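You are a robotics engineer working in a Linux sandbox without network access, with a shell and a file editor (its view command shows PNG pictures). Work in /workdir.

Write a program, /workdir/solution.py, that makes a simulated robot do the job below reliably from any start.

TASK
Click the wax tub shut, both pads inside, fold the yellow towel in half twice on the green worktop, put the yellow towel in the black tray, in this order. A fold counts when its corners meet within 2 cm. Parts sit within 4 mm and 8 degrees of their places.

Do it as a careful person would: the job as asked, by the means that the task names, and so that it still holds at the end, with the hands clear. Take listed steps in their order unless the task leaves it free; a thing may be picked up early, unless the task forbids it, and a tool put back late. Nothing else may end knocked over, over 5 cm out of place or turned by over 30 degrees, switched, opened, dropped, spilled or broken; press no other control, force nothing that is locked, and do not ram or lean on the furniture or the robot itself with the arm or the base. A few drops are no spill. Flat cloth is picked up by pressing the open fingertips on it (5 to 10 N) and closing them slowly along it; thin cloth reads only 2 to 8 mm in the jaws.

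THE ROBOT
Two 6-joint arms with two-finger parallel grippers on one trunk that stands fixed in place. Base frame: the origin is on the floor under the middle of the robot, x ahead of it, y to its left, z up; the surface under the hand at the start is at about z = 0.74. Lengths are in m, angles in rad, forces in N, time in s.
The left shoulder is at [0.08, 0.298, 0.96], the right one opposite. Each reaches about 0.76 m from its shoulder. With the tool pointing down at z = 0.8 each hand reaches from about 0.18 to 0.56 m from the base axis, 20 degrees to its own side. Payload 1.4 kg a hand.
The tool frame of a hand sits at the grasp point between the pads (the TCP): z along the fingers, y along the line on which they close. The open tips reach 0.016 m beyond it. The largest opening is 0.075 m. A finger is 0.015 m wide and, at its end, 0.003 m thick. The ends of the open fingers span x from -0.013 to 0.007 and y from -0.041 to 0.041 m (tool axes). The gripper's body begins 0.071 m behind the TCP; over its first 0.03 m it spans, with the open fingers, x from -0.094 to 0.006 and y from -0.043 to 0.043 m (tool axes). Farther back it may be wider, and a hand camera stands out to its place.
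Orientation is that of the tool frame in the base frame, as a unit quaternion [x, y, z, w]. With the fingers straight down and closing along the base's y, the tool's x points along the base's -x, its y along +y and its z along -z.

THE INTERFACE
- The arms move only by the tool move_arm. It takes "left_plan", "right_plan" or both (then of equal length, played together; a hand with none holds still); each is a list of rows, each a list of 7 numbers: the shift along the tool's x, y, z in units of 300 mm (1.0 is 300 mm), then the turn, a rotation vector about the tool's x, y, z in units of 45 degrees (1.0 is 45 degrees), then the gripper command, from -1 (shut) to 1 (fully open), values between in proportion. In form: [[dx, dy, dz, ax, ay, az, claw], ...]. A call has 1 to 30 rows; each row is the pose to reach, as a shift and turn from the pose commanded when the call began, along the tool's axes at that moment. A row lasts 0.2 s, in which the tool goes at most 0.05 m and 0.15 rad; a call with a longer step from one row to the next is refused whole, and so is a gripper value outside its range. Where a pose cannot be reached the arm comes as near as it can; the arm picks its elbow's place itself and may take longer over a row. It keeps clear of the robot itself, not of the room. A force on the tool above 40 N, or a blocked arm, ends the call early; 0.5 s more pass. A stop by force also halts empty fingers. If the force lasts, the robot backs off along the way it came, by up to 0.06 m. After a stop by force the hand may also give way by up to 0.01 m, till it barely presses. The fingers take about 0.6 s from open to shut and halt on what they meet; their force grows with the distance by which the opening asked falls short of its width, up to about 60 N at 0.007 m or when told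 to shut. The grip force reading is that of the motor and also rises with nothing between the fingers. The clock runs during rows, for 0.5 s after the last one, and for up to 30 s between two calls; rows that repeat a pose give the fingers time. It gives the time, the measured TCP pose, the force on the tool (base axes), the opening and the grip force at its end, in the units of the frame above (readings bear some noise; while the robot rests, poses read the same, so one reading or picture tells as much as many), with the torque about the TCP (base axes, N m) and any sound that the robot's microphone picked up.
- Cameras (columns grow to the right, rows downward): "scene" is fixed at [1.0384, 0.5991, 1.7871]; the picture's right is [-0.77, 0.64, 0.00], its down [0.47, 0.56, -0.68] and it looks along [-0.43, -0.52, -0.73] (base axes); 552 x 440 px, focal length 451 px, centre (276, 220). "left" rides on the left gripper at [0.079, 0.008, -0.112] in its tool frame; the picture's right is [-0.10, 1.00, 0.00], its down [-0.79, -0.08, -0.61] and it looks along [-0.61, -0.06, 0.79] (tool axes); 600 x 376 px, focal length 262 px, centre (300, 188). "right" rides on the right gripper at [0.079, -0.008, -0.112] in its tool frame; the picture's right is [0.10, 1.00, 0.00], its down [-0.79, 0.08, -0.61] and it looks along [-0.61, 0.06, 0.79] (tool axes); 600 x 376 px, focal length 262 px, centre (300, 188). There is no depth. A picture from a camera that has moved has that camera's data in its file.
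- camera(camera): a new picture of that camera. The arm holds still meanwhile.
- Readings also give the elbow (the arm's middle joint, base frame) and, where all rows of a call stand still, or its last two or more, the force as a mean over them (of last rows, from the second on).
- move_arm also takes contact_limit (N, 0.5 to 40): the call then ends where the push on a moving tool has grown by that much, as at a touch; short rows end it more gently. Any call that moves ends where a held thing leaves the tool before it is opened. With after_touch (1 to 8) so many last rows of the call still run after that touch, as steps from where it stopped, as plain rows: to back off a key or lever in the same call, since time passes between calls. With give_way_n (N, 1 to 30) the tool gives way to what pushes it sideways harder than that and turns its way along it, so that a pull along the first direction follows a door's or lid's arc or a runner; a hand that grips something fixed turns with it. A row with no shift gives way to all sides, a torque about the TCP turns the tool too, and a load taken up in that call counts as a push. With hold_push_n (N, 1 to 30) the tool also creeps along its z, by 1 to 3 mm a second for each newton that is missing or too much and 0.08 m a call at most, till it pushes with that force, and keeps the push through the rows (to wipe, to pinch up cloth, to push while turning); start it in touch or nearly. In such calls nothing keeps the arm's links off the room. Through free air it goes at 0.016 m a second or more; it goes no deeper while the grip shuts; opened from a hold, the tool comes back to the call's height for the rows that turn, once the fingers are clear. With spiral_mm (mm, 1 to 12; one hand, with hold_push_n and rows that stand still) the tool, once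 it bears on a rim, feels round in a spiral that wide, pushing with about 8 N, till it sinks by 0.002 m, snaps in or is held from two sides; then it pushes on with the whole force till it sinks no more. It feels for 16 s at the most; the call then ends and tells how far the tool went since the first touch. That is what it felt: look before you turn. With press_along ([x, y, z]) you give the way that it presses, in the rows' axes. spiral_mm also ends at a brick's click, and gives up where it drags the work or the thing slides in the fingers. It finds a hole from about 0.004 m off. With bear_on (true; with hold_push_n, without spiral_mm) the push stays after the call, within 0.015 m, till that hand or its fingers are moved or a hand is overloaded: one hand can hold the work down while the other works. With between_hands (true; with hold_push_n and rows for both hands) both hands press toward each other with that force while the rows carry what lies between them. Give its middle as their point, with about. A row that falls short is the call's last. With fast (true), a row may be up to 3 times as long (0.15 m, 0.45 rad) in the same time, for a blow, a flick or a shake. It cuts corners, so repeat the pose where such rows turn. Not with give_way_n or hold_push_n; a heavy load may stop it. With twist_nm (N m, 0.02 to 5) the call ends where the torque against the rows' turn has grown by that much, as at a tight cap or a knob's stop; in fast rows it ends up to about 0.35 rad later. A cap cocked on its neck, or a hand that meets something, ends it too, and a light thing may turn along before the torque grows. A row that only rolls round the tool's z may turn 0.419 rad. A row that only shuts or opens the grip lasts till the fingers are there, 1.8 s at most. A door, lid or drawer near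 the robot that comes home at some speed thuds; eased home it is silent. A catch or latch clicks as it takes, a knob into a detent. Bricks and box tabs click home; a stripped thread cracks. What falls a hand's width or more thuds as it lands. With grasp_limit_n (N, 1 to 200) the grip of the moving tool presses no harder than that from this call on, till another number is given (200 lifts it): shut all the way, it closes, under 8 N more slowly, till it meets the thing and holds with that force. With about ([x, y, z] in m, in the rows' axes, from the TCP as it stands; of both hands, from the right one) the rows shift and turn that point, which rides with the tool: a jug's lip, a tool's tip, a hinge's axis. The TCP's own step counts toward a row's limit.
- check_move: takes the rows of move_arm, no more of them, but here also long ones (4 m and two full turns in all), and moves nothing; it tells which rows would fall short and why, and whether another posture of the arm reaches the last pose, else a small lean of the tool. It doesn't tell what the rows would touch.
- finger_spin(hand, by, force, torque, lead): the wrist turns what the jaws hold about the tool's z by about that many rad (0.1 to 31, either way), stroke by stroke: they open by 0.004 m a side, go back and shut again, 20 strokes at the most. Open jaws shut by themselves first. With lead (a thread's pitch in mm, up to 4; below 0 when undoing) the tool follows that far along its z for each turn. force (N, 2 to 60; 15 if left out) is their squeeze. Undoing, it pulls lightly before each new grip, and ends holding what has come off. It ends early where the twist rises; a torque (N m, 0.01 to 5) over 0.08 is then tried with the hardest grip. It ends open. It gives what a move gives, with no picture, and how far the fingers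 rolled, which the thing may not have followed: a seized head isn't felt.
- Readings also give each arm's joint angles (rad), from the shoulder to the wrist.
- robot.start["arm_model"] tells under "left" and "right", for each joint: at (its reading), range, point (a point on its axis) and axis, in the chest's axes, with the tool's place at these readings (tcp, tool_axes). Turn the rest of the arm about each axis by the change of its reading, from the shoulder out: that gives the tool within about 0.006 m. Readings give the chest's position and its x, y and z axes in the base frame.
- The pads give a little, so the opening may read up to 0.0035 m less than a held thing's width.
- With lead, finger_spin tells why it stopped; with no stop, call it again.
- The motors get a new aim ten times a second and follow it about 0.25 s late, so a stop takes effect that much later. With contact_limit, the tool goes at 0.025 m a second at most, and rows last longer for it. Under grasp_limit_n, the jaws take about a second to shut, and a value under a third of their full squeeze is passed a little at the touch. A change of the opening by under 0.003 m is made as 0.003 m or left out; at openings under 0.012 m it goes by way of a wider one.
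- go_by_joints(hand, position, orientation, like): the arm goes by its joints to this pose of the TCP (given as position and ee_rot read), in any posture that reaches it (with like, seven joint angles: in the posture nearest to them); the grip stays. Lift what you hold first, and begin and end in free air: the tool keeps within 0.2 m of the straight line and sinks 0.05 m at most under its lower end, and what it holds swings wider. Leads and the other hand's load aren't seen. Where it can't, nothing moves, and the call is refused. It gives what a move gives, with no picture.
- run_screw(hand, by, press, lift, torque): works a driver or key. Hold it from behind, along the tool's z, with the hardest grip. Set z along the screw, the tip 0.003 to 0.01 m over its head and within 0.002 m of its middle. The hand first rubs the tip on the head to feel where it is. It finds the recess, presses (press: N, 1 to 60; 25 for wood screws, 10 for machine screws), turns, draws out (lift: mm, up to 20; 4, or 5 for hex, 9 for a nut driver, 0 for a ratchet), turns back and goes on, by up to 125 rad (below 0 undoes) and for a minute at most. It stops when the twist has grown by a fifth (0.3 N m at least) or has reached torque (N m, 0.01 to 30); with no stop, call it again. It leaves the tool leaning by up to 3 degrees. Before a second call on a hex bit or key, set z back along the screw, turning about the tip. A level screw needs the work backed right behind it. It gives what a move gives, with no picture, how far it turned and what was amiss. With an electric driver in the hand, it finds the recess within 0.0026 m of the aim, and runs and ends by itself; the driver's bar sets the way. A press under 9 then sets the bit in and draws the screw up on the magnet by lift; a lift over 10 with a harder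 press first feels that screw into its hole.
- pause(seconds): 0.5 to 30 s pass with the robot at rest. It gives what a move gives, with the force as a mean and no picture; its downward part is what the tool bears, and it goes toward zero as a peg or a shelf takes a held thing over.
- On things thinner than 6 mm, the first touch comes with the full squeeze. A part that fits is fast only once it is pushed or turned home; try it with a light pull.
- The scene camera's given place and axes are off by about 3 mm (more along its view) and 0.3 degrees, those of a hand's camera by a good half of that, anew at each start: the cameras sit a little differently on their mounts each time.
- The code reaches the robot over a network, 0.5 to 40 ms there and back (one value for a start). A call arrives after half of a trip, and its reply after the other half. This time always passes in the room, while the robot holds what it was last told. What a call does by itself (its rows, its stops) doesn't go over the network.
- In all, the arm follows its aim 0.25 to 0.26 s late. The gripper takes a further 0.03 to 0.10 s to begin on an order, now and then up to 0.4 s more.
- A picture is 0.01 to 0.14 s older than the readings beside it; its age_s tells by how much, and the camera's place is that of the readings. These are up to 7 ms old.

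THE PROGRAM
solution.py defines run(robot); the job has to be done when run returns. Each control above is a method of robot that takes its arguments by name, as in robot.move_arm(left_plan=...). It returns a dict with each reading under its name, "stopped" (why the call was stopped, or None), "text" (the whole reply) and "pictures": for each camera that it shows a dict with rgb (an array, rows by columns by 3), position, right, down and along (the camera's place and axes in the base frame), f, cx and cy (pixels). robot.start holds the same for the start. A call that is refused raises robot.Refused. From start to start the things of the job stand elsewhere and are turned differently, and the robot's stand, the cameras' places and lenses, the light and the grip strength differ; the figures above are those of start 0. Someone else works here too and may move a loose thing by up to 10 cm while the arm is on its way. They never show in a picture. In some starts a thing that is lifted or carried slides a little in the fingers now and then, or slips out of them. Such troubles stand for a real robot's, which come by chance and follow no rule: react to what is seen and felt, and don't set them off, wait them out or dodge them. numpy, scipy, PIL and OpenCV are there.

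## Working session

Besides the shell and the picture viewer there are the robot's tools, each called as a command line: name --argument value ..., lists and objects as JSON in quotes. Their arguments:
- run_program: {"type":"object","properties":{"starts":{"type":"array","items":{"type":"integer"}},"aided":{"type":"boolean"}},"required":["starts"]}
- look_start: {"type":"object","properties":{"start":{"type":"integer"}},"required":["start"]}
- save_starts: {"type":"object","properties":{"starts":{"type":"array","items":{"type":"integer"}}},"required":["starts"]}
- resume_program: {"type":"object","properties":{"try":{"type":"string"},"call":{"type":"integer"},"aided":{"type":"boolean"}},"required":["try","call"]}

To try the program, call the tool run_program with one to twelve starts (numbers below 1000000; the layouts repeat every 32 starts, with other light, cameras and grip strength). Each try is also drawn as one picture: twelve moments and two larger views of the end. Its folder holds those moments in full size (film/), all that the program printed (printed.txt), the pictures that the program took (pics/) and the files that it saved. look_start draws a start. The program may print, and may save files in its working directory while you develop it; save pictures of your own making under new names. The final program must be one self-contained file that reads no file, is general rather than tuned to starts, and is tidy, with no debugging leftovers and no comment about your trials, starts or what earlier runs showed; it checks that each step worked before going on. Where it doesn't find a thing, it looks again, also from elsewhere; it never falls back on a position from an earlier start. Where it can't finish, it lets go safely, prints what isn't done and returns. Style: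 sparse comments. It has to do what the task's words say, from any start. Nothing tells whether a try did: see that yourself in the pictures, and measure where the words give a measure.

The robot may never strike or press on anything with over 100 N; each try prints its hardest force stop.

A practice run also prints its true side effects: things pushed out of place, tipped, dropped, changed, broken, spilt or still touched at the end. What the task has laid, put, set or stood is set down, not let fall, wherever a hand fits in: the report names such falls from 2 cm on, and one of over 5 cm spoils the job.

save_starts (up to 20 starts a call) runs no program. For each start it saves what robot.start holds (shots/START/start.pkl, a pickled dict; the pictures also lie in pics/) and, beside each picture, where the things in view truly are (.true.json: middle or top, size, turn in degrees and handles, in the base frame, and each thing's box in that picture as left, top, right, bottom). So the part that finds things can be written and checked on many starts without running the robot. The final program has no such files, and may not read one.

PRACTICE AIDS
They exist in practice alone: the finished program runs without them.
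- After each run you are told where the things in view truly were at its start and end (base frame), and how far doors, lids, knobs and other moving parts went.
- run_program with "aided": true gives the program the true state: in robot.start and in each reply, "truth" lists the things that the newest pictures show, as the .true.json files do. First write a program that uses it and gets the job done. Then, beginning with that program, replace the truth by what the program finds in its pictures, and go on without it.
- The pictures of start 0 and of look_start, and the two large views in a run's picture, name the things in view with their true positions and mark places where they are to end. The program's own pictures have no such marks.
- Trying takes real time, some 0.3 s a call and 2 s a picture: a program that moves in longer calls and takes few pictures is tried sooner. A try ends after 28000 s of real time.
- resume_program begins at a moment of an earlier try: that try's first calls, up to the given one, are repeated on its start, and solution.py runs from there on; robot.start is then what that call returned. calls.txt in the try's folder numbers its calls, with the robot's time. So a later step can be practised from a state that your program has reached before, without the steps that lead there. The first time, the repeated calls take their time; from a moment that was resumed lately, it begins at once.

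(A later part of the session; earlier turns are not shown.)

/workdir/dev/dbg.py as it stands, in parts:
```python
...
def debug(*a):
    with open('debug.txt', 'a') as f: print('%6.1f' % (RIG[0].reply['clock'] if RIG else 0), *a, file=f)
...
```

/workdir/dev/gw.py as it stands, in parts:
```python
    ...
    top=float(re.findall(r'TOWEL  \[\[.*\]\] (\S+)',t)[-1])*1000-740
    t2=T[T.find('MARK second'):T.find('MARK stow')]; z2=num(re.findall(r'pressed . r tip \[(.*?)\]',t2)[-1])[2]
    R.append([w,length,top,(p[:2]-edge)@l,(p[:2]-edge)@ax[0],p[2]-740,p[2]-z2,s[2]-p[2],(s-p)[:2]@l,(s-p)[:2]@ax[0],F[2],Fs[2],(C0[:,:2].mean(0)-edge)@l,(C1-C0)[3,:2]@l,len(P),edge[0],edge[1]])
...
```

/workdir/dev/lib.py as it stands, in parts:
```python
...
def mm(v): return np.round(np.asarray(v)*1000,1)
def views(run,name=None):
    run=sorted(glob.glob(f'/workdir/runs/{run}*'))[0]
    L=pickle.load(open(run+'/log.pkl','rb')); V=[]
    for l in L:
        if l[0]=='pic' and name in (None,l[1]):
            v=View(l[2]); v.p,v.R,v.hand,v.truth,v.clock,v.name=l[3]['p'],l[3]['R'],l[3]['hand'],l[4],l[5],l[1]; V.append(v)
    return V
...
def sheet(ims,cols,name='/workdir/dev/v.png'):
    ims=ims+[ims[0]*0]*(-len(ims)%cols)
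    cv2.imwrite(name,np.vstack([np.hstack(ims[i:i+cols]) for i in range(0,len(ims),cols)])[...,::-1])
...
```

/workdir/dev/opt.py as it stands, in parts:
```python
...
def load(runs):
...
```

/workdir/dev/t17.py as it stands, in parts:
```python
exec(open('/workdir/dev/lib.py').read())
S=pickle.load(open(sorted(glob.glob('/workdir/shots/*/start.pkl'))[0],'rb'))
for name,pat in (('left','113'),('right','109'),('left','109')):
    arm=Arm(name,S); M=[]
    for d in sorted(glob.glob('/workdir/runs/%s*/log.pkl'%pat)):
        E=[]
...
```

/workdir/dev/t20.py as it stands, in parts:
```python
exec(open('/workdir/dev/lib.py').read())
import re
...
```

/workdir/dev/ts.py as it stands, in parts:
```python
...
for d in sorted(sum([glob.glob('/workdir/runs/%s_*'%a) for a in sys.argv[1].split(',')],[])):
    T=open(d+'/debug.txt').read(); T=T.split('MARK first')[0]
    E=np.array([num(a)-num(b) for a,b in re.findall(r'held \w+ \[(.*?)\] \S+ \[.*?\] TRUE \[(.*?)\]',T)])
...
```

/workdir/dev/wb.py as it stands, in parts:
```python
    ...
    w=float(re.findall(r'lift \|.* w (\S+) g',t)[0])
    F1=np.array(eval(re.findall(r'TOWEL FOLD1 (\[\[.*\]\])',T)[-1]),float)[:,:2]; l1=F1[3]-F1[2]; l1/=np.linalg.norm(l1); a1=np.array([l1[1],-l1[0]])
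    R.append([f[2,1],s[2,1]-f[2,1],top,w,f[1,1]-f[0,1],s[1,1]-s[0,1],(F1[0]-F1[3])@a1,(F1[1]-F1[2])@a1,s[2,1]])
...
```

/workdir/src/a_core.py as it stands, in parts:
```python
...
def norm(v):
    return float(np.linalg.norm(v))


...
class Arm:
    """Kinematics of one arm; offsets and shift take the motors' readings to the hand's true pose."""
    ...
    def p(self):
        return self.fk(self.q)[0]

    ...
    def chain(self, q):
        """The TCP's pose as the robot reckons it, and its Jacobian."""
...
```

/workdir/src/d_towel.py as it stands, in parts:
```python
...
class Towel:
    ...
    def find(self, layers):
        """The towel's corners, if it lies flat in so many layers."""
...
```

run_program --starts '[400,401,403,404,405,406,407,408,409,410,411]' --aided true

```text
start 400: the program ran to its end; ended at 173 s after 151 calls; force stops 0; side effects: none; picture: runs/120_start400/film.png
truly, at the start (base frame, m): wax tub middle [0.318, 0.327, 0.772], turned 90.0 degrees; wax pad middle [0.619, 0.377, 0.748], turned 49.0 degrees; wax pad middle [0.52, 0.328, 0.748], turned 89.0 degrees; tub lid middle [0.348, 0.503, 0.747], turned -145.0 degrees; yellow towel middle [0.446, 0.048, 0.744], its own corners [[0.258, 0.206, 0.744], [0.278, -0.137, 0.743], [0.635, -0.119, 0.745], [0.611, 0.236, 0.744]], 97% lying open; green worktop top [0.552, 0.0, 0.74], turned -90.0 degrees; black tray top [0.41, -0.35, 0.744], turned -90.0 degrees; black tray middle [0.41, -0.35, 0.76], turned -90.0 degrees
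truly, at the end (base frame, m): wax tub middle [0.318, 0.327, 0.772], turned 90.0 degrees; wax pad middle [0.619, 0.377, 0.748], turned 49.0 degrees; wax pad middle [0.52, 0.328, 0.748], turned 89.0 degrees; tub lid middle [0.348, 0.503, 0.747], turned -145.0 degrees; yellow towel middle [0.407, -0.356, 0.756], its own corners [[0.488, -0.272, 0.752], [0.486, -0.256, 0.752], [0.491, -0.271, 0.763], [0.487, -0.268, 0.747]], 26% lying open; green worktop top [0.552, 0.0, 0.74], turned -90.0 degrees; black tray top [0.41, -0.35, 0.744], turned -90.0 degrees; black tray middle [0.41, -0.35, 0.76], turned -90.0 degrees

start 401: the program ran to its end; ended at 170 s after 141 calls; force stops 0; side effects: none; picture: runs/120_start401/film.png
truly, at the start (base frame, m): wax tub middle [0.53, 0.262, 0.772], turned 104.0 degrees; wax pad middle [0.428, 0.327, 0.748], turned 67.0 degrees; wax pad middle [0.315, 0.404, 0.748], turned 23.0 degrees; tub lid middle [0.322, 0.304, 0.747], turned -85.0 degrees; yellow towel middle [0.539, 0.043, 0.744], its own corners [[0.351, 0.201, 0.744], [0.371, -0.142, 0.743], [0.728, -0.124, 0.745], [0.704, 0.231, 0.744]], 98% lying open; green worktop top [0.602, 0.0, 0.74], turned -90.0 degrees; black tray top [0.46, -0.35, 0.744], turned -90.0 degrees; black tray middle [0.46, -0.35, 0.76], turned -90.0 degrees
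truly, at the end (base frame, m): wax tub middle [0.53, 0.262, 0.772], turned 104.0 degrees; wax pad middle [0.428, 0.327, 0.748], turned 67.0 degrees; wax pad middle [0.315, 0.404, 0.748], turned 23.0 degrees; tub lid middle [0.322, 0.304, 0.747], turned -85.0 degrees; yellow towel middle [0.465, -0.355, 0.756], its own corners [[0.536, -0.256, 0.752], [0.537, -0.254, 0.758], [0.549, -0.278, 0.764], [0.536, -0.253, 0.747]], 26% lying open; green worktop top [0.602, 0.0, 0.74], turned -90.0 degrees; black tray top [0.46, -0.35, 0.744], turned -90.0 degrees; black tray middle [0.46, -0.35, 0.76], turned -90.0 degrees

start 403: the program ran to its end; ended at 168 s after 145 calls; force stops 0; side effects: none; picture: runs/120_start403/film.png
truly, at the start (base frame, m): wax tub middle [0.488, 0.405, 0.772], turned 141.0 degrees; wax pad middle [0.659, 0.24, 0.748], turned 0.0 degrees; wax pad middle [0.575, 0.167, 0.748], turned 83.0 degrees; tub lid middle [0.394, 0.114, 0.747], turned 21.0 degrees; yellow towel middle [0.594, -0.083, 0.744], its own corners [[0.394, 0.059, 0.744], [0.442, -0.28, 0.743], [0.796, -0.234, 0.745], [0.744, 0.118, 0.744]], 98% lying open; green worktop top [0.652, -0.1, 0.74], turned -90.0 degrees; black tray top [0.51, -0.45, 0.744], turned -90.0 degrees
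truly, at the end (base frame, m): wax tub middle [0.488, 0.405, 0.772], turned 141.0 degrees; wax pad middle [0.659, 0.24, 0.748], turned 0.0 degrees; wax pad middle [0.575, 0.167, 0.748], turned 83.0 degrees; tub lid middle [0.394, 0.114, 0.747], turned 21.0 degrees; yellow towel middle [0.515, -0.456, 0.756], its own corners [[0.593, -0.363, 0.752], [0.589, -0.356, 0.755], [0.594, -0.37, 0.765], [0.592, -0.365, 0.747]], 26% lying open; green worktop top [0.652, -0.1, 0.74], turned -90.0 degrees; black tray top [0.51, -0.45, 0.744], turned -90.0 degrees; black tray middle [0.51, -0.45, 0.76], turned -90.0 degrees

start 404: the program ran to its end; ended at 175 s after 147 calls; force stops 0; side effects: none; picture: runs/120_start404/film.png
truly, at the start (base frame, m): wax tub middle [0.352, 0.288, 0.772], turned -43.0 degrees; wax pad middle [0.306, 0.179, 0.748], turned -144.0 degrees; wax pad middle [0.528, 0.341, 0.748], turned 2.0 degrees; tub lid middle [0.339, 0.379, 0.747], turned -93.0 degrees; yellow towel middle [0.458, -0.028, 0.744], its own corners [[0.264, 0.123, 0.744], [0.298, -0.219, 0.743], [0.653, -0.187, 0.745], [0.616, 0.167, 0.744]], 97% lying open; green worktop top [0.552, -0.05, 0.74], turned -90.0 degrees; black tray top [0.41, -0.4, 0.744], turned -90.0 degrees; black tray middle [0.41, -0.4, 0.76], turned -90.0 degrees
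truly, at the end (base frame, m): wax tub middle [0.352, 0.288, 0.772], turned -43.0 degrees; wax pad middle [0.306, 0.179, 0.748], turned -144.0 degrees; wax pad middle [0.528, 0.341, 0.748], turned 2.0 degrees; tub lid middle [0.339, 0.379, 0.747], turned -93.0 degrees; yellow towel middle [0.417, -0.409, 0.756], its own corners [[0.494, -0.312, 0.752], [0.496, -0.312, 0.758], [0.502, -0.335, 0.765], [0.491, -0.314, 0.747]], 27% lying open; green worktop top [0.552, -0.05, 0.74], turned -90.0 degrees; black tray top [0.41, -0.4, 0.744], turned -90.0 degrees; black tray middle [0.41, -0.4, 0.76], turned -90.0 degrees

start 405: the program ran to its end; ended at 163 s after 141 calls; force stops 0; side effects: none; picture: runs/120_start405/film.png
truly, at the start (base frame, m): wax tub middle [0.29, 0.226, 0.772], turned -106.0 degrees; wax pad middle [0.328, 0.371, 0.748], turned -167.0 degrees; wax pad middle [0.63, 0.326, 0.748], turned -173.0 degrees; tub lid middle [0.398, 0.267, 0.747], turned -28.0 degrees; yellow towel middle [0.456, -0.043, 0.744], its own corners [[0.255, 0.098, 0.744], [0.305, -0.241, 0.743], [0.659, -0.193, 0.745], [0.605, 0.159, 0.744]], 98% lying open; green worktop top [0.552, -0.05, 0.74], turned -90.0 degrees; black tray top [0.41, -0.4, 0.744], turned -90.0 degrees; black tray middle [0.41, -0.4, 0.76], turned -90.0 degrees
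truly, at the end (base frame, m): wax tub middle [0.29, 0.226, 0.772], turned -106.0 degrees; wax pad middle [0.328, 0.371, 0.748], turned -167.0 degrees; wax pad middle [0.63, 0.326, 0.748], turned -173.0 degrees; tub lid middle [0.398, 0.267, 0.747], turned -28.0 degrees; yellow towel middle [0.418, -0.402, 0.757], its own corners [[0.501, -0.309, 0.753], [0.491, -0.318, 0.758], [0.5, -0.327, 0.765], [0.502, -0.297, 0.749]], 27% lying open; green worktop top [0.552, -0.05, 0.74], turned -90.0 degrees; black tray top [0.41, -0.4, 0.744], turned -90.0 degrees; black tray middle [0.41, -0.4, 0.76], turned -90.0 degrees

start 406: the program ran to its end; ended at 175 s after 150 calls; force stops 0; side effects: none; picture: runs/120_start406/film.png
truly, at the start (base frame, m): wax tub middle [0.308, 0.513, 0.772], turned -179.0 degrees; wax pad middle [0.348, 0.246, 0.748], turned 36.0 degrees; wax pad middle [0.491, 0.424, 0.748], turned 131.0 degrees; tub lid middle [0.335, 0.374, 0.747], turned -47.0 degrees; yellow towel middle [0.431, 0.003, 0.744], its own corners [[0.233, 0.148, 0.744], [0.276, -0.192, 0.743], [0.631, -0.151, 0.745], [0.584, 0.202, 0.744]], 98% lying open; green worktop top [0.502, 0.0, 0.74], turned -90.0 degrees; black tray top [0.36, -0.35, 0.744], turned -90.0 degrees; black tray middle [0.36, -0.35, 0.76], turned -90.0 degrees
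truly, at the end (base frame, m): wax tub middle [0.308, 0.513, 0.772], turned -179.0 degrees; wax pad middle [0.348, 0.246, 0.748], turned 36.0 degrees; wax pad middle [0.491, 0.424, 0.748], turned 131.0 degrees; tub lid middle [0.335, 0.374, 0.747], turned -47.0 degrees; yellow towel middle [0.364, -0.36, 0.756], its own corners [[0.438, -0.262, 0.752], [0.437, -0.258, 0.757], [0.441, -0.272, 0.765], [0.44, -0.266, 0.747]], 26% lying open; green worktop top [0.502, 0.0, 0.74], turned -90.0 degrees; black tray top [0.36, -0.35, 0.744], turned -90.0 degrees; black tray middle [0.36, -0.35, 0.76], turned -90.0 degrees

start 407: the program ran to its end; ended at 165 s after 139 calls; force stops 0; side effects: none; picture: runs/120_start407/film.png
truly, at the start (base frame, m): wax tub middle [0.305, 0.269, 0.772], turned 70.0 degrees; wax pad middle [0.513, 0.287, 0.748], turned 16.0 degrees; wax pad middle [0.473, 0.436, 0.748], turned 115.0 degrees; tub lid middle [0.309, 0.426, 0.747], turned -157.0 degrees; yellow towel middle [0.521, 0.004, 0.744], its own corners [[0.313, 0.134, 0.744], [0.381, -0.202, 0.743], [0.731, -0.135, 0.745], [0.659, 0.213, 0.744]], 98% lying open; green worktop top [0.552, 0.0, 0.74], turned -90.0 degrees; black tray top [0.41, -0.35, 0.744], turned -90.0 degrees; black tray middle [0.41, -0.35, 0.76], turned -90.0 degrees
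truly, at the end (base frame, m): wax tub middle [0.305, 0.269, 0.772], turned 70.0 degrees; wax pad middle [0.513, 0.287, 0.748], turned 16.0 degrees; wax pad middle [0.473, 0.436, 0.748], turned 115.0 degrees; tub lid middle [0.309, 0.426, 0.747], turned -157.0 degrees; yellow towel middle [0.415, -0.356, 0.756], its own corners [[0.492, -0.261, 0.752], [0.493, -0.258, 0.757], [0.496, -0.274, 0.767], [0.494, -0.264, 0.747]], 26% lying open; green worktop top [0.552, 0.0, 0.74], turned -90.0 degrees; black tray top [0.41, -0.35, 0.744], turned -90.0 degrees; black tray middle [0.41, -0.35, 0.76], turned -90.0 degrees

start 408: the program ran to its end; ended at 165 s after 145 calls; force stops 0; side effects: none; picture: runs/120_start408/film.png
truly, at the start (base frame, m): wax tub middle [0.499, 0.211, 0.772], turned -107.0 degrees; wax pad middle [0.4, 0.306, 0.748], turned -57.0 degrees; wax pad middle [0.279, 0.285, 0.748], turned 52.0 degrees; tub lid middle [0.35, 0.464, 0.747], turned 10.0 degrees; yellow towel middle [0.448, -0.032, 0.744], its own corners [[0.251, 0.113, 0.744], [0.293, -0.227, 0.743], [0.647, -0.186, 0.745], [0.601, 0.167, 0.744]], 98% lying open; green worktop top [0.552, -0.05, 0.74], turned -90.0 degrees; black tray top [0.41, -0.4, 0.744], turned -90.0 degrees; black tray middle [0.41, -0.4, 0.76], turned -90.0 degrees
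truly, at the end (base frame, m): wax tub middle [0.499, 0.211, 0.772], turned -107.0 degrees; wax pad middle [0.4, 0.306, 0.748], turned -57.0 degrees; wax pad middle [0.279, 0.285, 0.748], turned 52.0 degrees; tub lid middle [0.35, 0.464, 0.747], turned 10.0 degrees; yellow towel middle [0.416, -0.403, 0.756], its own corners [[0.493, -0.305, 0.753], [0.485, -0.306, 0.759], [0.492, -0.317, 0.764], [0.496, -0.304, 0.747]], 26% lying open; green worktop top [0.552, -0.05, 0.74], turned -90.0 degrees; black tray top [0.41, -0.4, 0.744], turned -90.0 degrees; black tray middle [0.41, -0.4, 0.76], turned -90.0 degrees

start 409: the program ran to its end; ended at 167 s after 144 calls; force stops 0; side effects: none; picture: runs/120_start409/film.png
truly, at the start (base frame, m): wax tub middle [0.28, 0.436, 0.772], turned 178.0 degrees; wax pad middle [0.26, 0.353, 0.748], turned -156.0 degrees; wax pad middle [0.464, 0.279, 0.748], turned 74.0 degrees; tub lid middle [0.328, 0.258, 0.747], turned -83.0 degrees; yellow towel middle [0.516, -0.026, 0.744], its own corners [[0.319, 0.12, 0.744], [0.36, -0.22, 0.743], [0.715, -0.181, 0.745], [0.67, 0.172, 0.744]], 97% lying open; green worktop top [0.552, -0.05, 0.74], turned -90.0 degrees; black tray top [0.41, -0.4, 0.744], turned -90.0 degrees; black tray middle [0.41, -0.4, 0.76], turned -90.0 degrees
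truly, at the end (base frame, m): wax tub middle [0.28, 0.436, 0.772], turned 178.0 degrees; wax pad middle [0.26, 0.353, 0.748], turned -156.0 degrees; wax pad middle [0.464, 0.279, 0.748], turned 74.0 degrees; tub lid middle [0.328, 0.258, 0.747], turned -83.0 degrees; yellow towel middle [0.416, -0.405, 0.755], its own corners [[0.497, -0.309, 0.752], [0.485, -0.302, 0.757], [0.49, -0.32, 0.764], [0.493, -0.311, 0.747]], 26% lying open; green worktop top [0.552, -0.05, 0.74], turned -90.0 degrees; black tray top [0.41, -0.4, 0.744], turned -90.0 degrees; black tray middle [0.41, -0.4, 0.76], turned -90.0 degrees

start 410: the program ran to its end; ended at 189 s after 152 calls; force stops 1, the hardest at 40 N; side effects: none; picture: runs/120_start410/film.png
truly, at the start (base frame, m): wax tub middle [0.566, 0.531, 0.772], turned 18.0 degrees; wax pad middle [0.428, 0.481, 0.748], turned -167.0 degrees; wax pad middle [0.462, 0.326, 0.748], turned 41.0 degrees; tub lid middle [0.33, 0.576, 0.747], turned -132.0 degrees; yellow towel middle [0.452, 0.058, 0.744], its own corners [[0.254, 0.202, 0.744], [0.298, -0.138, 0.743], [0.652, -0.095, 0.745], [0.604, 0.258, 0.744]], 98% lying open; green worktop top [0.552, 0.05, 0.74], turned -90.0 degrees; black tray top [0.41, -0.3, 0.744], turned -90.0 degrees; black tray middle [0.41, -0.3, 0.76], turned -90.0 degrees
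truly, at the end (base frame, m): wax tub middle [0.566, 0.531, 0.772], turned 18.0 degrees; wax pad middle [0.428, 0.481, 0.748], turned -167.0 degrees; wax pad middle [0.462, 0.326, 0.748], turned 41.0 degrees; tub lid middle [0.33, 0.576, 0.747], turned -132.0 degrees; yellow towel middle [0.421, -0.308, 0.756], its own corners [[0.505, -0.218, 0.752], [0.504, -0.215, 0.758], [0.504, -0.234, 0.765], [0.502, -0.218, 0.747]], 25% lying open; green worktop top [0.552, 0.05, 0.74], turned -90.0 degrees; black tray top [0.41, -0.3, 0.744], turned -90.0 degrees; black tray middle [0.41, -0.3, 0.76], turned -90.0 degrees

start 411: the program ran to its end; ended at 146 s after 122 calls; force stops 0; side effects: none; picture: runs/120_start411/film.png
truly, at the start (base frame, m): wax tub middle [0.435, 0.223, 0.772], turned -26.0 degrees; wax pad middle [0.321, 0.062, 0.748], turned -19.0 degrees; wax pad middle [0.578, 0.117, 0.748], turned -74.0 degrees; tub lid middle [0.398, 0.321, 0.747], turned 70.0 degrees; yellow towel middle [0.509, -0.138, 0.744], its own corners [[0.297, -0.015, 0.744], [0.376, -0.349, 0.743], [0.724, -0.269, 0.745], [0.639, 0.076, 0.744]], 98% lying open; green worktop top [0.552, -0.15, 0.74], turned -90.0 degrees; black tray top [0.41, -0.5, 0.744], turned -90.0 degrees; red tray middle [0.31, 0.76, 0.753], turned -90.0 degrees
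truly, at the end (base frame, m): wax tub middle [0.435, 0.223, 0.772], turned -26.0 degrees; wax pad middle [0.321, 0.062, 0.748], turned -19.0 degrees; wax pad middle [0.578, 0.117, 0.748], turned -74.0 degrees; tub lid middle [0.398, 0.321, 0.747], turned 70.0 degrees; yellow towel middle [0.412, -0.489, 0.756], its own corners [[0.491, -0.396, 0.751], [0.491, -0.393, 0.757], [0.494, -0.405, 0.764], [0.496, -0.4, 0.748]], 25% lying open; green worktop top [0.552, -0.15, 0.74], turned -90.0 degrees; black tray top [0.41, -0.5, 0.744], turned -90.0 degrees; black tray middle [0.41, -0.5, 0.76], turned -90.0 degrees
```

```bash
cd /workdir && cat > dev/sv.py <<'E'
import sys,glob,re,numpy as np
np.set_printoptions(precision=0,suppress=True,linewidth=220)
num=lambda s: np.array(s.split(),float)
rows=[]
for d in sorted(sum([glob.glob('/workdir/runs/%s_*'%a) for a in sys.argv[1].split(',')],[])):
    T=open(d+'/debug.txt').read(); var=re.findall(r'VARIANT (.*)',T)[0].replace("'notub': 1, ",'').replace("'",'')
    if 'TOWEL STOWED' not in T: rows.append((var,d[-4:]+' incomplete '+str(re.findall(r'AGAIN (.*)',T)))); continue
    t=T[T.find('MARK stow'):]
    g=lambda tag,i=-1: np.array(eval(re.findall(r'TOWEL %s (\[\[.*\]\])'%tag,t)[i]),float)[:,:2]
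    co=np.array(eval(re.findall(r'find (\[\[.*\]\])',t)[0])); l=co[0]+co[3]-co[1]-co[2]; l/=np.linalg.norm(l); ax=np.array([[l[1],-l[0]],l])
    F=g('',0); f=(F-F[3])@ax.T; S=g('STOWED'); s=S-S[3]; mx=lambda X: max(np.linalg.norm(p-q) for p in X for q in X)
    w=re.findall(r'lift \|.* w (\S+) g',t); p=num(re.findall(r'pressed . r tip \[(.*?)\]',t)[0]); sh=num(re.findall(r'shut . r tip \[(.*?)\]',t)[0])
    L=g('lift',0)
    rows.append((var,'%s w %s zp %.1f zs %.1f dy %.0f slide %.0f | shift y %s x %s | m2 %.0f mS %.0f %s'%(d[-4:],'/'.join(w),p[2]-740,sh[2]-740,(sh-p)[:2]@l,(L-F)[3]@l,(s-f)[:3,1],(s-f)[:3,0],mx(F),mx(S),'STOP'*('STOP' in t))))
last=None
for var,r in sorted(rows):
    if var!=last: print(var); last=var
    print('  ',r)
E
python3 dev/sv.py 119,120
```

```text
{roll: 0.3, carry: 0.4}
   t402 w 10.7/12.1 zp 6.4 zs 6.3 dy 7 slide -14 | shift y [-1. -0. -9.] x [-4. -5.  6.] | m2 11 mS 17 
   t405 w 9.4/12.6 zp 5.6 zs 6.9 dy 2 slide -15 | shift y [-12. -19. -28.] x [-2. -1.  2.] | m2 11 mS 30 
   t408 w 9.2/12.2 zp 10.3 zs 10.6 dy 7 slide -16 | shift y [ 1. -0. -9.] x [-2. -3.  5.] | m2 9 mS 14 
   t411 w 13.3 zp 7.6 zs 6.9 dy 8 slide -15 | shift y [-1. -0. -6.] x [-1. -0.  7.] | m2 9 mS 12 
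{stow: (0.05, 0.55), carry: 0.4}
   t401 w 7.7/11.7 zp 13.1 zs 10.7 dy 1 slide -10 | shift y [ -3.  -7. -21.] x [ 1.  2. 15.] | m2 10 mS 28 
   t404 w 7.8/12.1 zp 16.4 zs 14.9 dy 3 slide -6 | shift y [  3.  -1. -11.] x [-1.  8. 13.] | m2 13 mS 24 
   t407 w 7.6/12.5 zp 13.3 zs 7.9 dy 1 slide -5 | shift y [ 2.  1. -6.] x [ 1.  6. 12.] | m2 11 mS 16 
   t410 w 7.5/12.2 zp 14.9 zs 8.0 dy -1 slide -11 | shift y [ -5.  -5. -20.] x [ 4.  6. 17.] | m2 16 mS 19 STOP
{stow: (0.058, 0.45)}
   t400 w 8.6/13.7 zp 13.9 zs 8.4 dy 2 slide -12 | shift y [-1.  4.  1.] x [6. 1. 5.] | m2 12 mS 16 
   t403 w 8.2/12.0 zp 14.6 zs 9.3 dy 1 slide -5 | shift y [4. 5. 0.] x [-2.  0.  7.] | m2 9 mS 15 
   t406 w 8.3/12.7 zp 13.1 zs 7.7 dy 2 slide -10 | shift y [ 2.  4. -3.] x [-2.  2. 10.] | m2 11 mS 15 STOP
   t409 w 7.9/11.2 zp 13.5 zs 12.5 dy 1 slide -9 | shift y [ 3.  2. -5.] x [ 0. -4.  5.] | m2 12 mS 19 
```

```bash
cd /workdir && cat > dev/t21.py <<'E'
exec(open('/workdir/dev/lib.py').read())
import re
ims=[]
for r in sys.argv[1:]:
    d=glob.glob('/workdir/runs/%s*'%r)[0]; T=open(d+'/debug.txt').read(); t=T[T.find('MARK stow'):]
    V=views(r,'right')
    for tt,w in re.findall(r'(\S+) TOWEL lift|(?!)(x)',t.replace('    TOWEL',' TOWEL')):
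        v=min(V,key=lambda v:abs(v.clock-float(tt)))
        im=np.ascontiguousarray(v.rgb[60:330,130:470].astype(np.uint8)); cv2.putText(im,'%s w%.1f'%(r[-3:],v.hand[2]*1e3),(5,18),0,.6,(255,0,0),2); ims.append(im)
sheet(ims,4)
E
python3 dev/t21.py 120_start400 120_start403 120_start407 120_start401 120_start405 120_start411
```

```text
(no output)
```

View /workdir/dev/v.png

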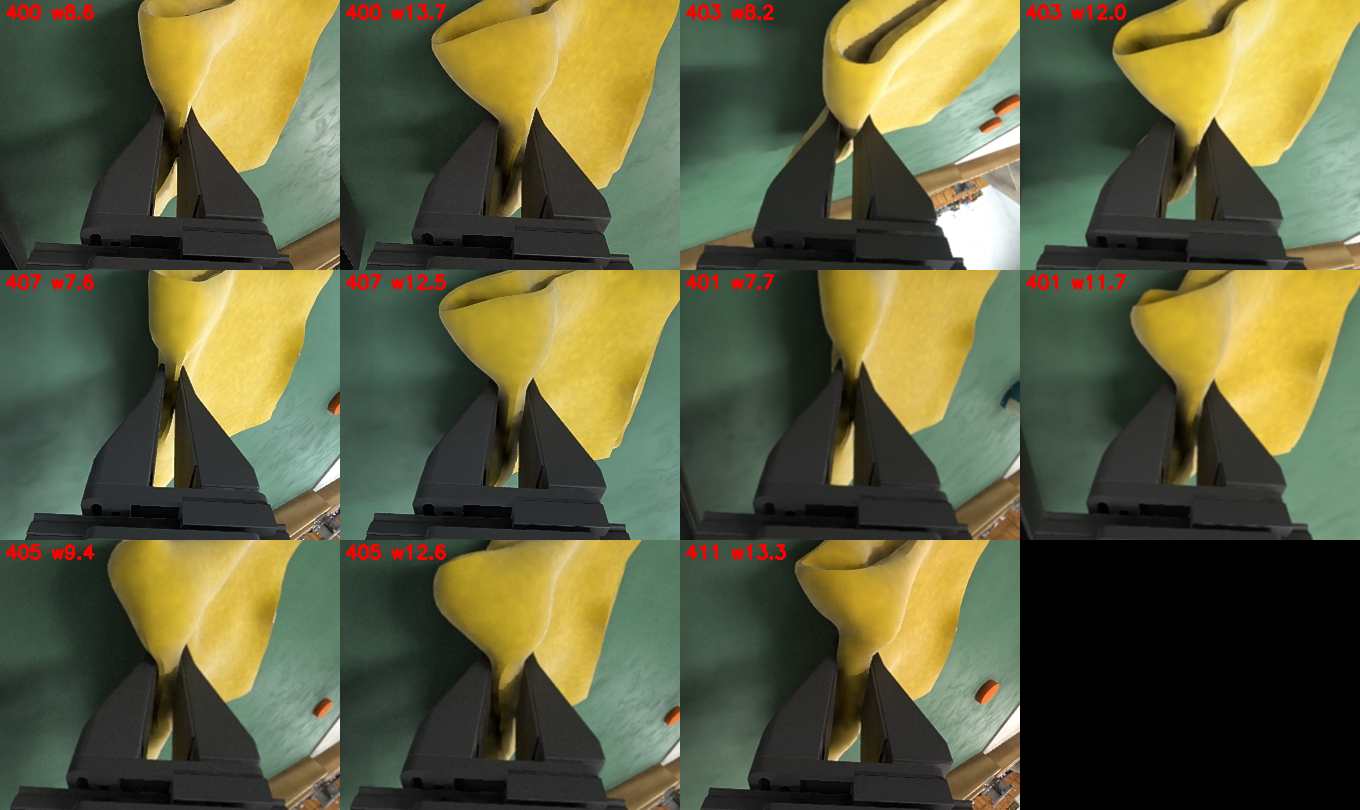

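```bash
cd /workdir && for f in runs/*/debug.txt; do v=$(grep -h VARIANT $f | head -1 | cut -c16-); [ -n "$v" ] && echo "$(echo $f | cut -c6-8) $v"; done | sort | uniq -c | awk '{$1=$1};1' | cut -c1-150 | tail -70
```

```text
1 049 046_start153 bite4=.061
1 050 046_start153 tilt4=.1
1 051 046_start153 tilt4=.28
1 052 046_start159 tilt4=.28
1 053 039_start154 tilt4=.28
1 054 039_start157 tilt4=.28
1 055 038_start148 tilt4=.28
1 056 046_start132 tilt4=.28
1 057 046_start151 tilt4=.28
12 058 {}
12 059 {}
12 060 {'notub': 1}
1 061 060_start183 back=.03
1 062 060_start183 yaw=.25
1 063 060_start183 up=(.06,.15),path=((.14,.17),(.06,.16),(.01,.12),(-.025,.075),(-.042,.035))
1 064 060_start186 back=.03
1 065 060_start186 yaw=.25
1 066 060_start186 up=(.06,.15),path=((.14,.17),(.06,.16),(.01,.12),(-.025,.075),(-.042,.035))
1 067 060_start186 back=.05
1 068 060_start186 back=.03,up=(.01,.06),path=((.125,.062),(.05,.065),(-.005,.065),(-.028,.055),(-.042,.035))
1 069 060_start183 back=.05
1 070 060_start183 back=.03,up=(.01,.06),path=((.125,.062),(.05,.065),(-.005,.065),(-.028,.055),(-.042,.035))
12 071 {'notub': 1}
1 072 071_start183 path=((0.125, 0.063), (0.05, 0.066), (-0.01, 0.066), (-0.033, 0.055), (-0.046, 0.035))
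1 073 071_start183 x=0
12 074 {'notub': 1}
12 075 {}
1 076 074_start195 follow=0.7
1 077 071_start166 follow=0.7
1 078 074_start204 follow=0.7
1 079 075_start206 follow=0.7
1 080 074_start195 tilt=0.38
1 081 071_start166 tilt=0.38
1 082 074_start204 tilt=0.38
1 083 075_start206 tilt=0.38
1 084 074_start195 tilt=0.17
1 085 071_start166 tilt=0.17
1 086 074_start204 tilt=0.17
1 087 075_start206 tilt=0.17
1 088 074_start195 tilt=0.18,extra=0.3
1 089 074_start204 tilt=0.18,extra=0.3
1 090 074_start195 tilt=0.18,bite=0.048
1 091 074_start204 tilt=0.18,bite=0.048
1 092 074_start195 tilt=0.2,bite=0.068
1 093 074_start204 tilt=0.2,bite=0.068
1 094 071_start166 tilt=0.2,bite=0.068
12 095 {'notub': 1}
1 096 095_start237 strokes=[(40,70,20,0,12),(40,60,20,0,12),(40,50,16,0,12)]
1 097 095_start257 strokes=[(40,70,20,0,12),(40,60,20,0,12),(40,50,16,0,12)]
12 098 {'notub': 1}
1 099 095_start237 back=.052
1 100 098_start220 back=.052
1 101 098_start269 back=.052
8 102 {'notub': 1, 'r1': (0.147, 0.141), 'k1': 0.15, 'lim1': (-0.03, 0.03), 'r2': 0.137, 'k2': 0.1, 'lim2': (0, 0.021), 'sh': 0.006}
12 103 {'notub': 1, 'r1': (0.145, 0.147), 'k1': (0, 0.14), 'lim1': (-0.03, 0.03), 'r2': 0.142, 'k2': 0.1, 'lim2': (-0.01, 0.036), 'sh': 0.006}
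8 104 {'notub': 1, 'r1': (0.144, 0.146), 'k1': (0.1, 0.14), 'lim1': (-0.03, 0.03), 'r2': 0.143, 'k2': 0.1, 'lim2': (-0.01, 0.036), 'sh': 0.006}
12 105 {'notub': 1, 'r1': (0.146, 0.1475), 'k1': (0.11, 0.14), 'lim1': (-0.03, 0.03), 'r2': 0.142, 'k2': 0.1, 'lim2': (-0.01, 0.036), 'sh': 0.005}
12 106 {'notub': 1, 'r1': (0.151, 0.152), 'k1': (0.12, 0.15), 'lim1': (-0.03, 0.036), 'r2': 0.1425, 'k2': 0.1, 'lim2': (-0.01, 0.036), 'sh': 0.005, 'd
10 108 {'notub': 1, 'r1': (0.15, 0.1495), 'g2': (0.042, 0.14), 'insets': (0.012, 0.022)}
12 109 {'notub': 1, 'r1': (0.149, 0.1495), 'g2': (0.042, 0.14), 'r2': 0.145, 'dx': 0.002}
4 111 {}
12 113 {}
4 114 {}
12 115 {}
1 117 {}
12 118 {}
1 119 {'notub': 1, 'roll': 0.3, 'carry': 0.4}
3 120 {'notub': 1, 'roll': 0.3, 'carry': 0.4}
4 120 {'notub': 1, 'stow': (0.05, 0.55), 'carry': 0.4}
4 120 {'notub': 1, 'stow': (0.058, 0.45)}
```

```bash
cd /workdir && cat > dev/sv2.py <<'E'
import sys,glob,re,numpy as np
np.set_printoptions(precision=0,suppress=True,linewidth=220)
num=lambda s: np.array(s.split(),float)
rows=[]
for d in sorted(sum([glob.glob('/workdir/runs/%s*'%a) for a in sys.argv[1].split(',')],[])):
    try:
        T=open(d+'/debug.txt').read(); var=(re.findall(r'VARIANT (.*)',T) or [''])[0]
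        t=T[max(T.find('MARK stow'),0):]
        g=lambda tag,i=-1: np.array(eval(re.findall(r'TOWEL %s (\[\[.*\]\])'%tag,t)[i]),float)[:,:2]
        co=np.array(eval(re.findall(r'find (\[\[.*\]\])',t)[0])); l=co[0]+co[3]-co[1]-co[2]; l/=np.linalg.norm(l); ax=np.array([[l[1],-l[0]],l])
        F=g('',0); f=(F-F[3])@ax.T; S=g('STOWED'); s=S-S[3]; mx=lambda X: max(np.linalg.norm(p-q) for p in X for q in X)
        w=re.findall(r'lift \|.* w (\S+) g',t)
        st=re.findall(r'start(\d+)',var+d)[0]
        rows.append((st,d.split('/')[-1][:3],var[12:] if 'start' in var else 'base','w','/'.join(w),'y',(s-f)[:3,1],'x',(s-f)[:3,0],'m2 %.0f mS %.0f'%(mx(F),mx(S))))
    except Exception as e: pass
for r in sorted(rows,key=lambda r:r[:2]): print(*r)
E
python3 dev/sv2.py 074_start195,071_start166,074_start204,075_start206,076,077,078,079,08,090,091,092,093,094
```

```text
166 071 base w 9.0/9.6 y [  1. -13. -14.] x [-2. -0.  2.] m2 16 mS 23
166 077  follow=0.7 w 9.0/9.9 y [ -0. -10. -13.] x [-1.  5. 12.] m2 16 mS 24
166 085  tilt=0.17 w 12.5 y [-0. -2. -2.] x [-0.  3.  7.] m2 16 mS 19
166 094  tilt=0.2,bite=0.068 w 12.8 y [1. 0. 1.] x [1. 2. 6.] m2 16 mS 18
195 074 base w 10.9 y [ -6.  -7. -13.] x [-1.  2. 11.] m2 11 mS 15
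195 076  follow=0.7 w 10.5 y [ -7.  -7. -12.] x [-2. -0.  8.] m2 11 mS 13
195 084  tilt=0.17 w 10.9 y [ -8.  -8. -15.] x [-1.  1. 11.] m2 11 mS 15
195 088  tilt=0.18,extra=0.3 w 10.9 y [ -3.  -4. -11.] x [-1.  2. 15.] m2 11 mS 18
195 090  tilt=0.18,bite=0.048 w 8.4/10.9 y [ -4. -14. -21.] x [ 0.  6. 18.] m2 11 mS 27
195 092  tilt=0.2,bite=0.068 w 11.5 y [ 2.  2. -4.] x [-1. -0. 10.] m2 11 mS 14
204 074 base w 10.1 y [-7. -4. -3.] x [1. 4. 9.] m2 15 mS 17
204 078  follow=0.7 w 10.1 y [-9. -5. -3.] x [ 4.  6. 12.] m2 15 mS 18
204 086  tilt=0.17 w 10.1 y [-13.  -8.  -9.] x [ 2.  6. 11.] m2 15 mS 23
204 089  tilt=0.18,extra=0.3 w 10.3 y [-13.  -8.  -9.] x [ 1.  5. 11.] m2 15 mS 23
204 093  tilt=0.2,bite=0.068 w 12.3 y [-1.  3.  3.] x [-0.  4.  9.] m2 15 mS 15
206 075 base w 11.3 y [-10.  -8. -13.] x [-3. -3. -0.] m2 12 mS 16
206 079  follow=0.7 w 12.0 y [ -7.  -6. -11.] x [-1. -0.  3.] m2 12 mS 16
206 083  tilt=0.38 w 9.0/9.0/9.6 y [ -1. -12. -23.] x [-2. -3. -2.] m2 12 mS 21
206 087  tilt=0.17 w 12.5 y [-3. -3. -6.] x [-3. -3.  2.] m2 12 mS 16
```

```bash
cd /workdir && cat > dev/sv3.py <<'E'
import sys,glob,re,numpy as np
np.set_printoptions(precision=1,suppress=True,linewidth=220)
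num=lambda s: np.array(s.split(),float)
G={}
for d in sorted(sum([glob.glob('/workdir/runs/%s*'%a) for a in sys.argv[1].split(',')],[])):
    try:
        T=open(d+'/debug.txt').read()
        t=T[max(T.find('MARK stow'),0):]
        g=lambda tag,i=-1: np.array(eval(re.findall(r'TOWEL %s (\[\[.*\]\])'%tag,t)[i]),float)[:,:2]
        co=np.array(eval(re.findall(r'find (\[\[.*\]\])',t)[0])); l=co[0]+co[3]-co[1]-co[2]; l/=np.linalg.norm(l); ax=np.array([[l[1],-l[0]],l])
        F=g('',0); f=(F-F[3])@ax.T; S=g('STOWED'); s=S-S[3]; mx=lambda X: max(np.linalg.norm(p-q) for p in X for q in X)
        w=[float(x) for x in re.findall(r'lift \|.* w (\S+) g',t)]; o=round(float(re.findall(r'pressed .* w (\S+) g',t)[0]))
        G.setdefault((d.split('/')[-1][:3],5*round(o/5)),[]).append([w[0],len(w)>1,*(s-f)[:3,1],*(s-f)[:3,0],mx(F),mx(S)])
    except Exception as e: pass
print('w retry yA yB yC xA xB xC m2 mS')
for k,v in G.items(): print(k,len(v),np.mean(v,0),np.std(v,0))
E
python3 dev/sv3.py 074,075,095,098,102,103,104,105,106,108,109,115
```

```text
w retry yA yB yC xA xB xC m2 mS
('074', 65) 12 [12.5  0.  -1.2  0.7 -2.3 -0.6 -0.4  6.4 13.8 15. ] [1.4 0.  2.9 3.3 3.9 1.9 2.7 3.3 1.8 2. ]
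('075', 65) 12 [12.9  0.  -0.   0.7 -1.  -0.1 -0.3  5.  17.4 18.6] [1.1 0.  3.4 3.  4.3 1.9 3.1 4.3 5.8 4.8]
('095', 75) 12 [11.9  0.   1.6  1.7 -2.5  1.   2.5  9.6 14.6 19. ] [0.5 0.  1.9 3.  5.3 1.5 2.9 4.  3.7 3.6]
('098', 70) 12 [12.7  0.  -1.5 -0.4 -3.5  0.6  2.6 10.5 15.4 17.5] [1.3 0.  1.7 2.9 4.9 1.6 4.5 4.2 3.5 4.1]
('102', 65) 8 [12.3  0.  -0.9 -0.4 -4.4  0.7  2.   6.9 16.8 21.5] [1.1 0.  2.4 3.  3.9 3.  1.5 2.4 6.7 8.5]
('103', 65) 12 [12.4  0.1 -1.9  0.  -5.1  0.   0.7  8.2 13.2 14.8] [1.9 0.3 3.5 4.3 5.3 1.3 2.4 3.2 2.4 3.7]
('104', 65) 8 [12.2  0.4 -0.7  2.4 -1.8  1.6  2.2  7.4 10.9 15.7] [1.9 0.5 1.3 3.2 3.5 0.8 2.6 1.6 2.2 3.8]
('105', 65) 12 [12.3  0.2 -1.   0.3 -1.8  2.   2.4  6.8 13.6 16.1] [1.3 0.4 3.3 4.2 5.4 2.3 2.5 3.3 2.3 2.3]
('106', 65) 12 [12.1  0.3 -0.3  1.1 -4.  -0.   0.4  7.4 13.2 17.4] [1.9 0.5 4.2 4.6 4.1 0.9 4.2 4.4 4.3 4.1]
('108', 65) 10 [12.5  0.  -0.7  1.  -1.6  0.3  1.2  4.7 14.7 17.3] [0.8 0.  3.7 3.  2.9 2.1 3.2 2.  4.  2.8]
('109', 65) 12 [13.3  0.1  0.1  1.  -2.8  0.8  2.   8.3 10.8 13.5] [0.9 0.3 2.  2.8 2.8 1.5 2.8 2.4 1.5 2.4]
('115', 65) 11 [12.4  0.3 -0.9 -0.3 -5.   1.3  1.2  7.3 13.  15.3] [1.5 0.4 3.1 2.6 3.3 1.8 1.9 2.  3.7 4.2]
```

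```bash
cd /workdir && cat dev/opt.py; python3 dev/d2.py 119,120 | tail -15 | cut -c1-110
```

```text
import sys,glob,re,numpy as np
np.set_printoptions(precision=1,suppress=True,linewidth=200)
def load(runs):
    out=[]
    for d in sorted(sum([glob.glob('/workdir/runs/%s_*'%a) for a in runs],[])):
        try: T=open(d+'/debug.txt').read()
        except: continue
        if 'TOWEL STOWED' not in T or 'MARK stow' not in T or 'TOWEL FOLD2' not in T: continue
        t=T[T.find('MARK stow'):]
        co=np.array(eval(re.findall(r'find (\[\[.*\]\])',t)[0])); l=co[0]+co[3]-co[1]-co[2]; l/=np.linalg.norm(l); ax=np.array([[l[1],-l[0]],l])
        g=lambda tag: np.array(eval(re.findall(r'TOWEL %s (\[\[.*\]\])'%tag,T)[-1]),float)[:,:2]
        F,S=g('FOLD2'),g('STOWED')
        out.append(((F-F[3])@ax.T,S-S[3]-(F-F[3])@ax.T))
    return np.array(out)
A=load(sys.argv[1].split(',')); B=load(sys.argv[2].split(','))
print(len(A),len(B)); print('fold2 mean',A[:,0].mean(0).ravel(),'sd',A[:,0].std(0).ravel()); print('stow mean',B[:,1].mean(0).ravel(),'sd',B[:,1].std(0).ravel())
rng=np.random.default_rng(0)
F=A[rng.integers(len(A),size=20000),0]+rng.normal(0,1.2,(20000,4,2)); S=B[rng.integers(len(B),size=20000),1]
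sp=lambda X: np.linalg.norm(X[:,:,None]-X[:,None],axis=-1).max((1,2))
for da in (0,3):
  for dx in (0,2,4):
    print('da',da,'dx',dx,end=': ')
    for dy in (-2,0,1,2,3,4,6):
        G=F.copy(); G[:,1:3]+=[dx,dy]; G[:,0,0]+=da
        print('%d: %.1f/%.1f'%(dy,100*(sp(G)>20).mean(),100*(sp(G+S)>20).mean()),end='  ')
    print()
 402   3   5   3  11  11 -85  -1  -5  11   4  11  -5   2  11  -4  17   0 9 AGAIN
 400  -5  -3  -1  11  11 -90  -2  -1   8  -4  12  -1   4  12  -3  16  12 35 21 AGAIN
 401   0   0   2  14  14 -88  -1  -2   6  -4  10   1  13  -1 -25  28   8 19 AGAIN
 403   2  -2   1  10  10 -90  -3  -5   4  -5   9  -3   2   9  -5  15   4 4 AGAIN
 404   1  -1   0  12  12 -89  -3  -2   3 -10  13   5  11   2 -21  24   4 15 AGAIN
 405  -0  -1  -7  17  19 -86 -10  -4  -2  -2  11 -11  -2 -21 -30  30   4 14 AGAIN
 406  -3   1   6  13  15 -89  -5  -9   4  -3  11  -3   1   8  -6  15   8 8 AGAIN
 407  -3  -0   8  17  18 -88  -7 -10   6  -4  11  -1   2   6 -10  16   4 20 AGAIN
 408  -2  -2  -3  15  15 -87  -8  -9  -2  -4   9 -11  -4  -2 -13  14   4 12 AGAIN
 409   4  -1   3  11  11 -86  -4  -8   7  -4  12  -8  -3   9  -9  19   0 15 AGAIN
 410  -0   4  14  18  23 -91  -4 -16   8   4  16   2   2   3 -16  19  20 23 AGAIN
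 411  -5   5   2  15  15 -88  -5  -9   7   1   9  -5  -2   7  -5  12   0 5 
       a  ya   b  yb  m1 tip exB exC eyB eyC  m2 sxB sxC syB syC  mS pitch
      -1   0   2  14  14 -88  -4  -7   5  -3  11  -3   2   4 -12  19   6
     2.8 2.7 5.0 2.7 3.7 1.8 2.7 4.1 3.7 3.8 1.9 4.8 5.0 8.6 8.6 5.5 5.5
```

```bash
cd /workdir && cat > dev/t22.py <<'E'
exec(open('/workdir/dev/lib.py').read())
import re
S=pickle.load(open(sorted(glob.glob('/workdir/shots/*/start.pkl'))[0],'rb'))
R=[]
for d in sorted(sum([glob.glob('/workdir/runs/%s*'%p) for p in sys.argv[1].split(',')],[])):
    T=open(d+'/debug.txt').read()
    if 'TOWEL FOLD2' not in T: continue
    t0=float(re.findall(r'(\S+) MARK first',T)[0]); t1=T[T.find('MARK first'):T.find('MARK second')]
    F1=np.array(eval(re.findall(r'TOWEL FOLD1 (\[\[.*\]\])',t1)[-1]),float)[:,:2]; l=F1[3]-F1[2]; l/=np.linalg.norm(l); ax=np.array([[l[1],-l[0]],l])
    L=pickle.load(open(d+'/log.pkl','rb')); row=[]
    for name in ('left','right'):
        arm=Arm(name,S); E=[]; clock=0
        for l in L:
            if l[0]=='move': clock=l[1]['clock']
            if l[0]=='play' and name in l[1] and clock>t0 and not l[2]:
                x=l[1][name]; a,b=arm.chain(x['cmd'][-1]),arm.chain(x['q'])
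                if np.abs(x['force']).max()<9 and len(x['cmd'])>3: E.append(b[0]-a[0])
        row+=list(mm(np.mean(E,0)))
    row+=[*(F1[0]-F1[3])@ax.T,*(F1[1]-F1[2])@ax.T]; R.append(row); print(d.split('/')[-1],np.array(row))
R=np.array(R); print(R.mean(0),R.std(0)); print(np.round(np.corrcoef(R.T)[6:,:6]*10))
E
python3 dev/t22.py 115,119,120
```

```text
115_start355 [-0.5  1.7 -1.4 -1.3  0.4 -1.7 -2.6  2.5 -3.1 15.9]
115_start356 [ 1.5 -2.3  3.4 -0.4  0.5 -0.9 -2.8  2.3  0.9  7.9]
115_start357 [-0.9  1.8 -2.  -1.2 -0.1 -1.5 -5.7  2.8  1.9 13.9]
115_start358 [-1.6 -0.   3.9  1.8 -3.1 -3.3 -2.1 -0.7  1.   6.9]
115_start359 [-2.1  1.4 -1.9 -0.1  0.3 -1.1 -2.8  1.4 -0.1 12.2]
115_start371 [ 0.  -0.4 -3.1 -1.4 -0.  -1.8 -8.8  2.2 -0.5 11.2]
115_start376 [ -5.7   0.9  -2.1  -0.3  -0.3  -1.3 -19.6   4.1  -3.1  12.6]
115_start378 [ 0.6  0.4 -0.3 -1.  -0.1 -1.4 -9.5  4.2  4.4 10.5]
115_start380 [-0.7  2.  -1.6 -0.5  0.9 -2.6 -7.3 -0.3 -0.1  8.2]
115_start382 [ -0.1   1.6  -0.9  -1.2   0.4  -1.2 -13.2   6.2  -0.4  16.3]
115_start386 [ 0.4  1.5  0.4 -1.1 -0.6 -0.6 -4.9  1.5  7.6 15.3]
119_start402 [ 0.9 -0.4  1.3 -0.2  0.4 -1.1  2.7  4.6  2.6 10.7]
120_start400 [ 0.6  1.7 -0.7 -1.8 -0.3 -0.7 -5.1 -2.9 -0.7 11. ]
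120_start401 [-0.6  0.7 -0.6 -1.1 -0.6 -1.3  0.   0.   2.  13.9]
120_start403 [ 0.5 -0.5  0.3 -1.2 -0.  -0.8  1.7 -2.3  1.3  9.9]
120_start404 [-0.8  1.  -0.4 -1.1 -0.7 -1.   0.9 -1.1  0.3 12. ]
120_start405 [-0.5  1.4 -0.7 -0.6  0.  -0.8 -0.2 -1.  -7.4 17.4]
120_start406 [-1.   2.  -1.3 -1.3 -0.6 -1.2 -2.9  1.3  5.5 13.5]
120_start407 [-0.3 -0.1  0.9 -0.9 -0.1 -1.1 -3.1 -0.4  7.6 16.8]
120_start408 [ 0.2  1.   0.8 -0.9  0.1 -0.9 -2.2 -1.7 -3.2 14.5]
120_start409 [ 0.2  1.3  0.1 -1.2  0.1 -1.1  3.8 -1.5  3.3 10.7]
120_start410 [ 0.2 -0.1 -0.2 -1.  -0.6 -1.9 -0.5  4.1 13.5 18.4]
120_start411 [-1.2 -0.2 -0.2 -0.2  0.9 -1.  -4.9  5.3  2.5 14.8]
[-0.5  0.7 -0.3 -0.8 -0.1 -1.3 -3.9  1.3  1.6 12.8] [1.4 1.  1.6 0.7 0.8 0.6 5.2 2.6 4.2 3. ]
[[ 5. -2.  4.  0. -1.  1.]
 [-2. -2. -2.  1.  3. -1.]
 [ 3. -2.  2. -1. -2. -1.]
 [-1.  3. -3. -4.  2.  3.]]
```

```bash
cd /workdir && for d in runs/115_start{355,357,371,376,378,380,382} runs/120_start{403,408,410}; do echo $d $(sed -n '/MARK first/,/MARK second/p' $d/debug.txt | grep -E "lift \||laid \|" | sed -E 's/F \[[^]]*\]//g; s/ +/ /g; s/\| r tip.*//' | tr '\n' ' ') $(sed -n '/MARK first/,/MARK second/p' $d/debug.txt | grep -E "corner .* left|overhang left"| sed -E 's/ +/ /g; s/radius.*//' | tr '\n' ' ') $(sed -n '/MARK first/,/MARK second/p' $d/debug.txt | grep -E "TOWEL (laid|FOLD1)"| sed -E 's/.*TOWEL \w+ \[(\[[^]]*\]).*(\[[^]]*\])\].*/\1\2/' | tr '\n' ' '); done
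```

```text
runs/115_start355 203.5 lift | l tip [298.9 -10.5 777.7] w 3.3 g 52 213.3 laid | l tip [440.1 33.7 761. ] w 3.3 g 52 208.7 corner scene left [468.6 48.7 744. ] 213.3 overhang left [6, 'h'] [439, 43, 769][471, 47, 744] [468, 49, 749][471, 47, 743]
runs/115_start357 190.1 lift | l tip [262.7 143. 778.7] w 3.5 g 60 200.1 laid | l tip [454.4 175.2 762.9] w 3.5 g 60 195.2 corner scene left [483.9 192.7 744. ] 200.1 overhang left [1, 'h'] [458, 187, 770][486, 191, 744] [481, 193, 752][487, 191, 744]
runs/115_start371 212.6 lift | l tip [410.6 47. 776.8] w 5.5 g 7 222.7 laid | l tip [484.1 70.6 757.8] w 5.5 g 8 218.1 corner scene left [519.4 88.5 744. ] 222.7 overhang left [-5, 'h'] [482, 84, 755][522, 89, 744] [513, 90, 757][522, 89, 744]
runs/115_start376 358.8 lift | l tip [246.6 105.9 777.5] w 1.4 g 59 400.4 lift | l tip [229.4 112.7 767.2] w 2.2 g 59 412.0 laid | l tip [450.8 136.8 761. ] w 2.2 g 59 407.2 corner scene left [482.5 143.5 744. ] 412.0 overhang left [-30, 'h'] [451, 145, 762][485, 143, 744] [465, 144, 751][485, 143, 744]
runs/115_start378 161.6 lift | l tip [265.7 192.2 780.2] w 4.8 g 6 171.4 laid | l tip [441. 227.3 762.4] w 5.1 g 7 166.6 corner scene left [473. 243.9 744. ] 171.4 overhang left [3, 'h'] [442, 241, 760][475, 245, 744] [466, 248, 753][476, 245, 744]
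runs/115_start380 190.3 lift | l tip [240. 47. 776.8] w 4.0 g 52 200.0 laid | l tip [444.1 102.9 759.2] w 4.0 g 52 195.3 corner scene left [475.2 123.2 744. ] 200.0 overhang left [-3, 'h'] [445, 108, 771][480, 123, 744] [472, 121, 752][479, 123, 744]
runs/115_start382 166.4 lift | l tip [276.6 135.5 778.3] w 4.9 g 8 176.3 laid | l tip [434.5 185.2 762.5] w 4.9 g 9 171.7 corner scene left [464.9 200.2 744. ] 176.3 overhang left [-3, 'h'] [433, 194, 762][468, 201, 744] [454, 205, 755][468, 201, 744]
runs/120_start403 39.2 lift | l tip [409.8 46.6 776.9] w 3.8 g 58 49.6 laid | l tip [489.3 75.5 761.4] w 3.8 g 58 44.9 corner scene left [515.9 95.5 744. ] 49.6 overhang left [1, 'h'] [489, 91, 757][521, 95, 744] [522, 93, 755][520, 95, 744]
runs/120_start408 43.3 lift | l tip [264.5 102.3 778.6] w 4.0 g 45 54.9 laid | l tip [449.3 130.1 763.7] w 4.0 g 44 49.9 corner scene left [478.6 147.6 744. ] 54.9 overhang left [-1, 'h'] [451, 140, 772][483, 145, 744] [481, 143, 754][483, 145, 744]
runs/120_start410 41.2 lift | l tip [269.1 194.2 778.7] w 3.1 g 51 52.6 laid | l tip [446.2 234.7 762.5] w 3.1 g 52 47.9 corner scene left [475.2 250.1 744. ] 52.6 overhang left [-7, 'h'] [448, 243, 767][479, 248, 744] [477, 252, 748][478, 248, 743]
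```

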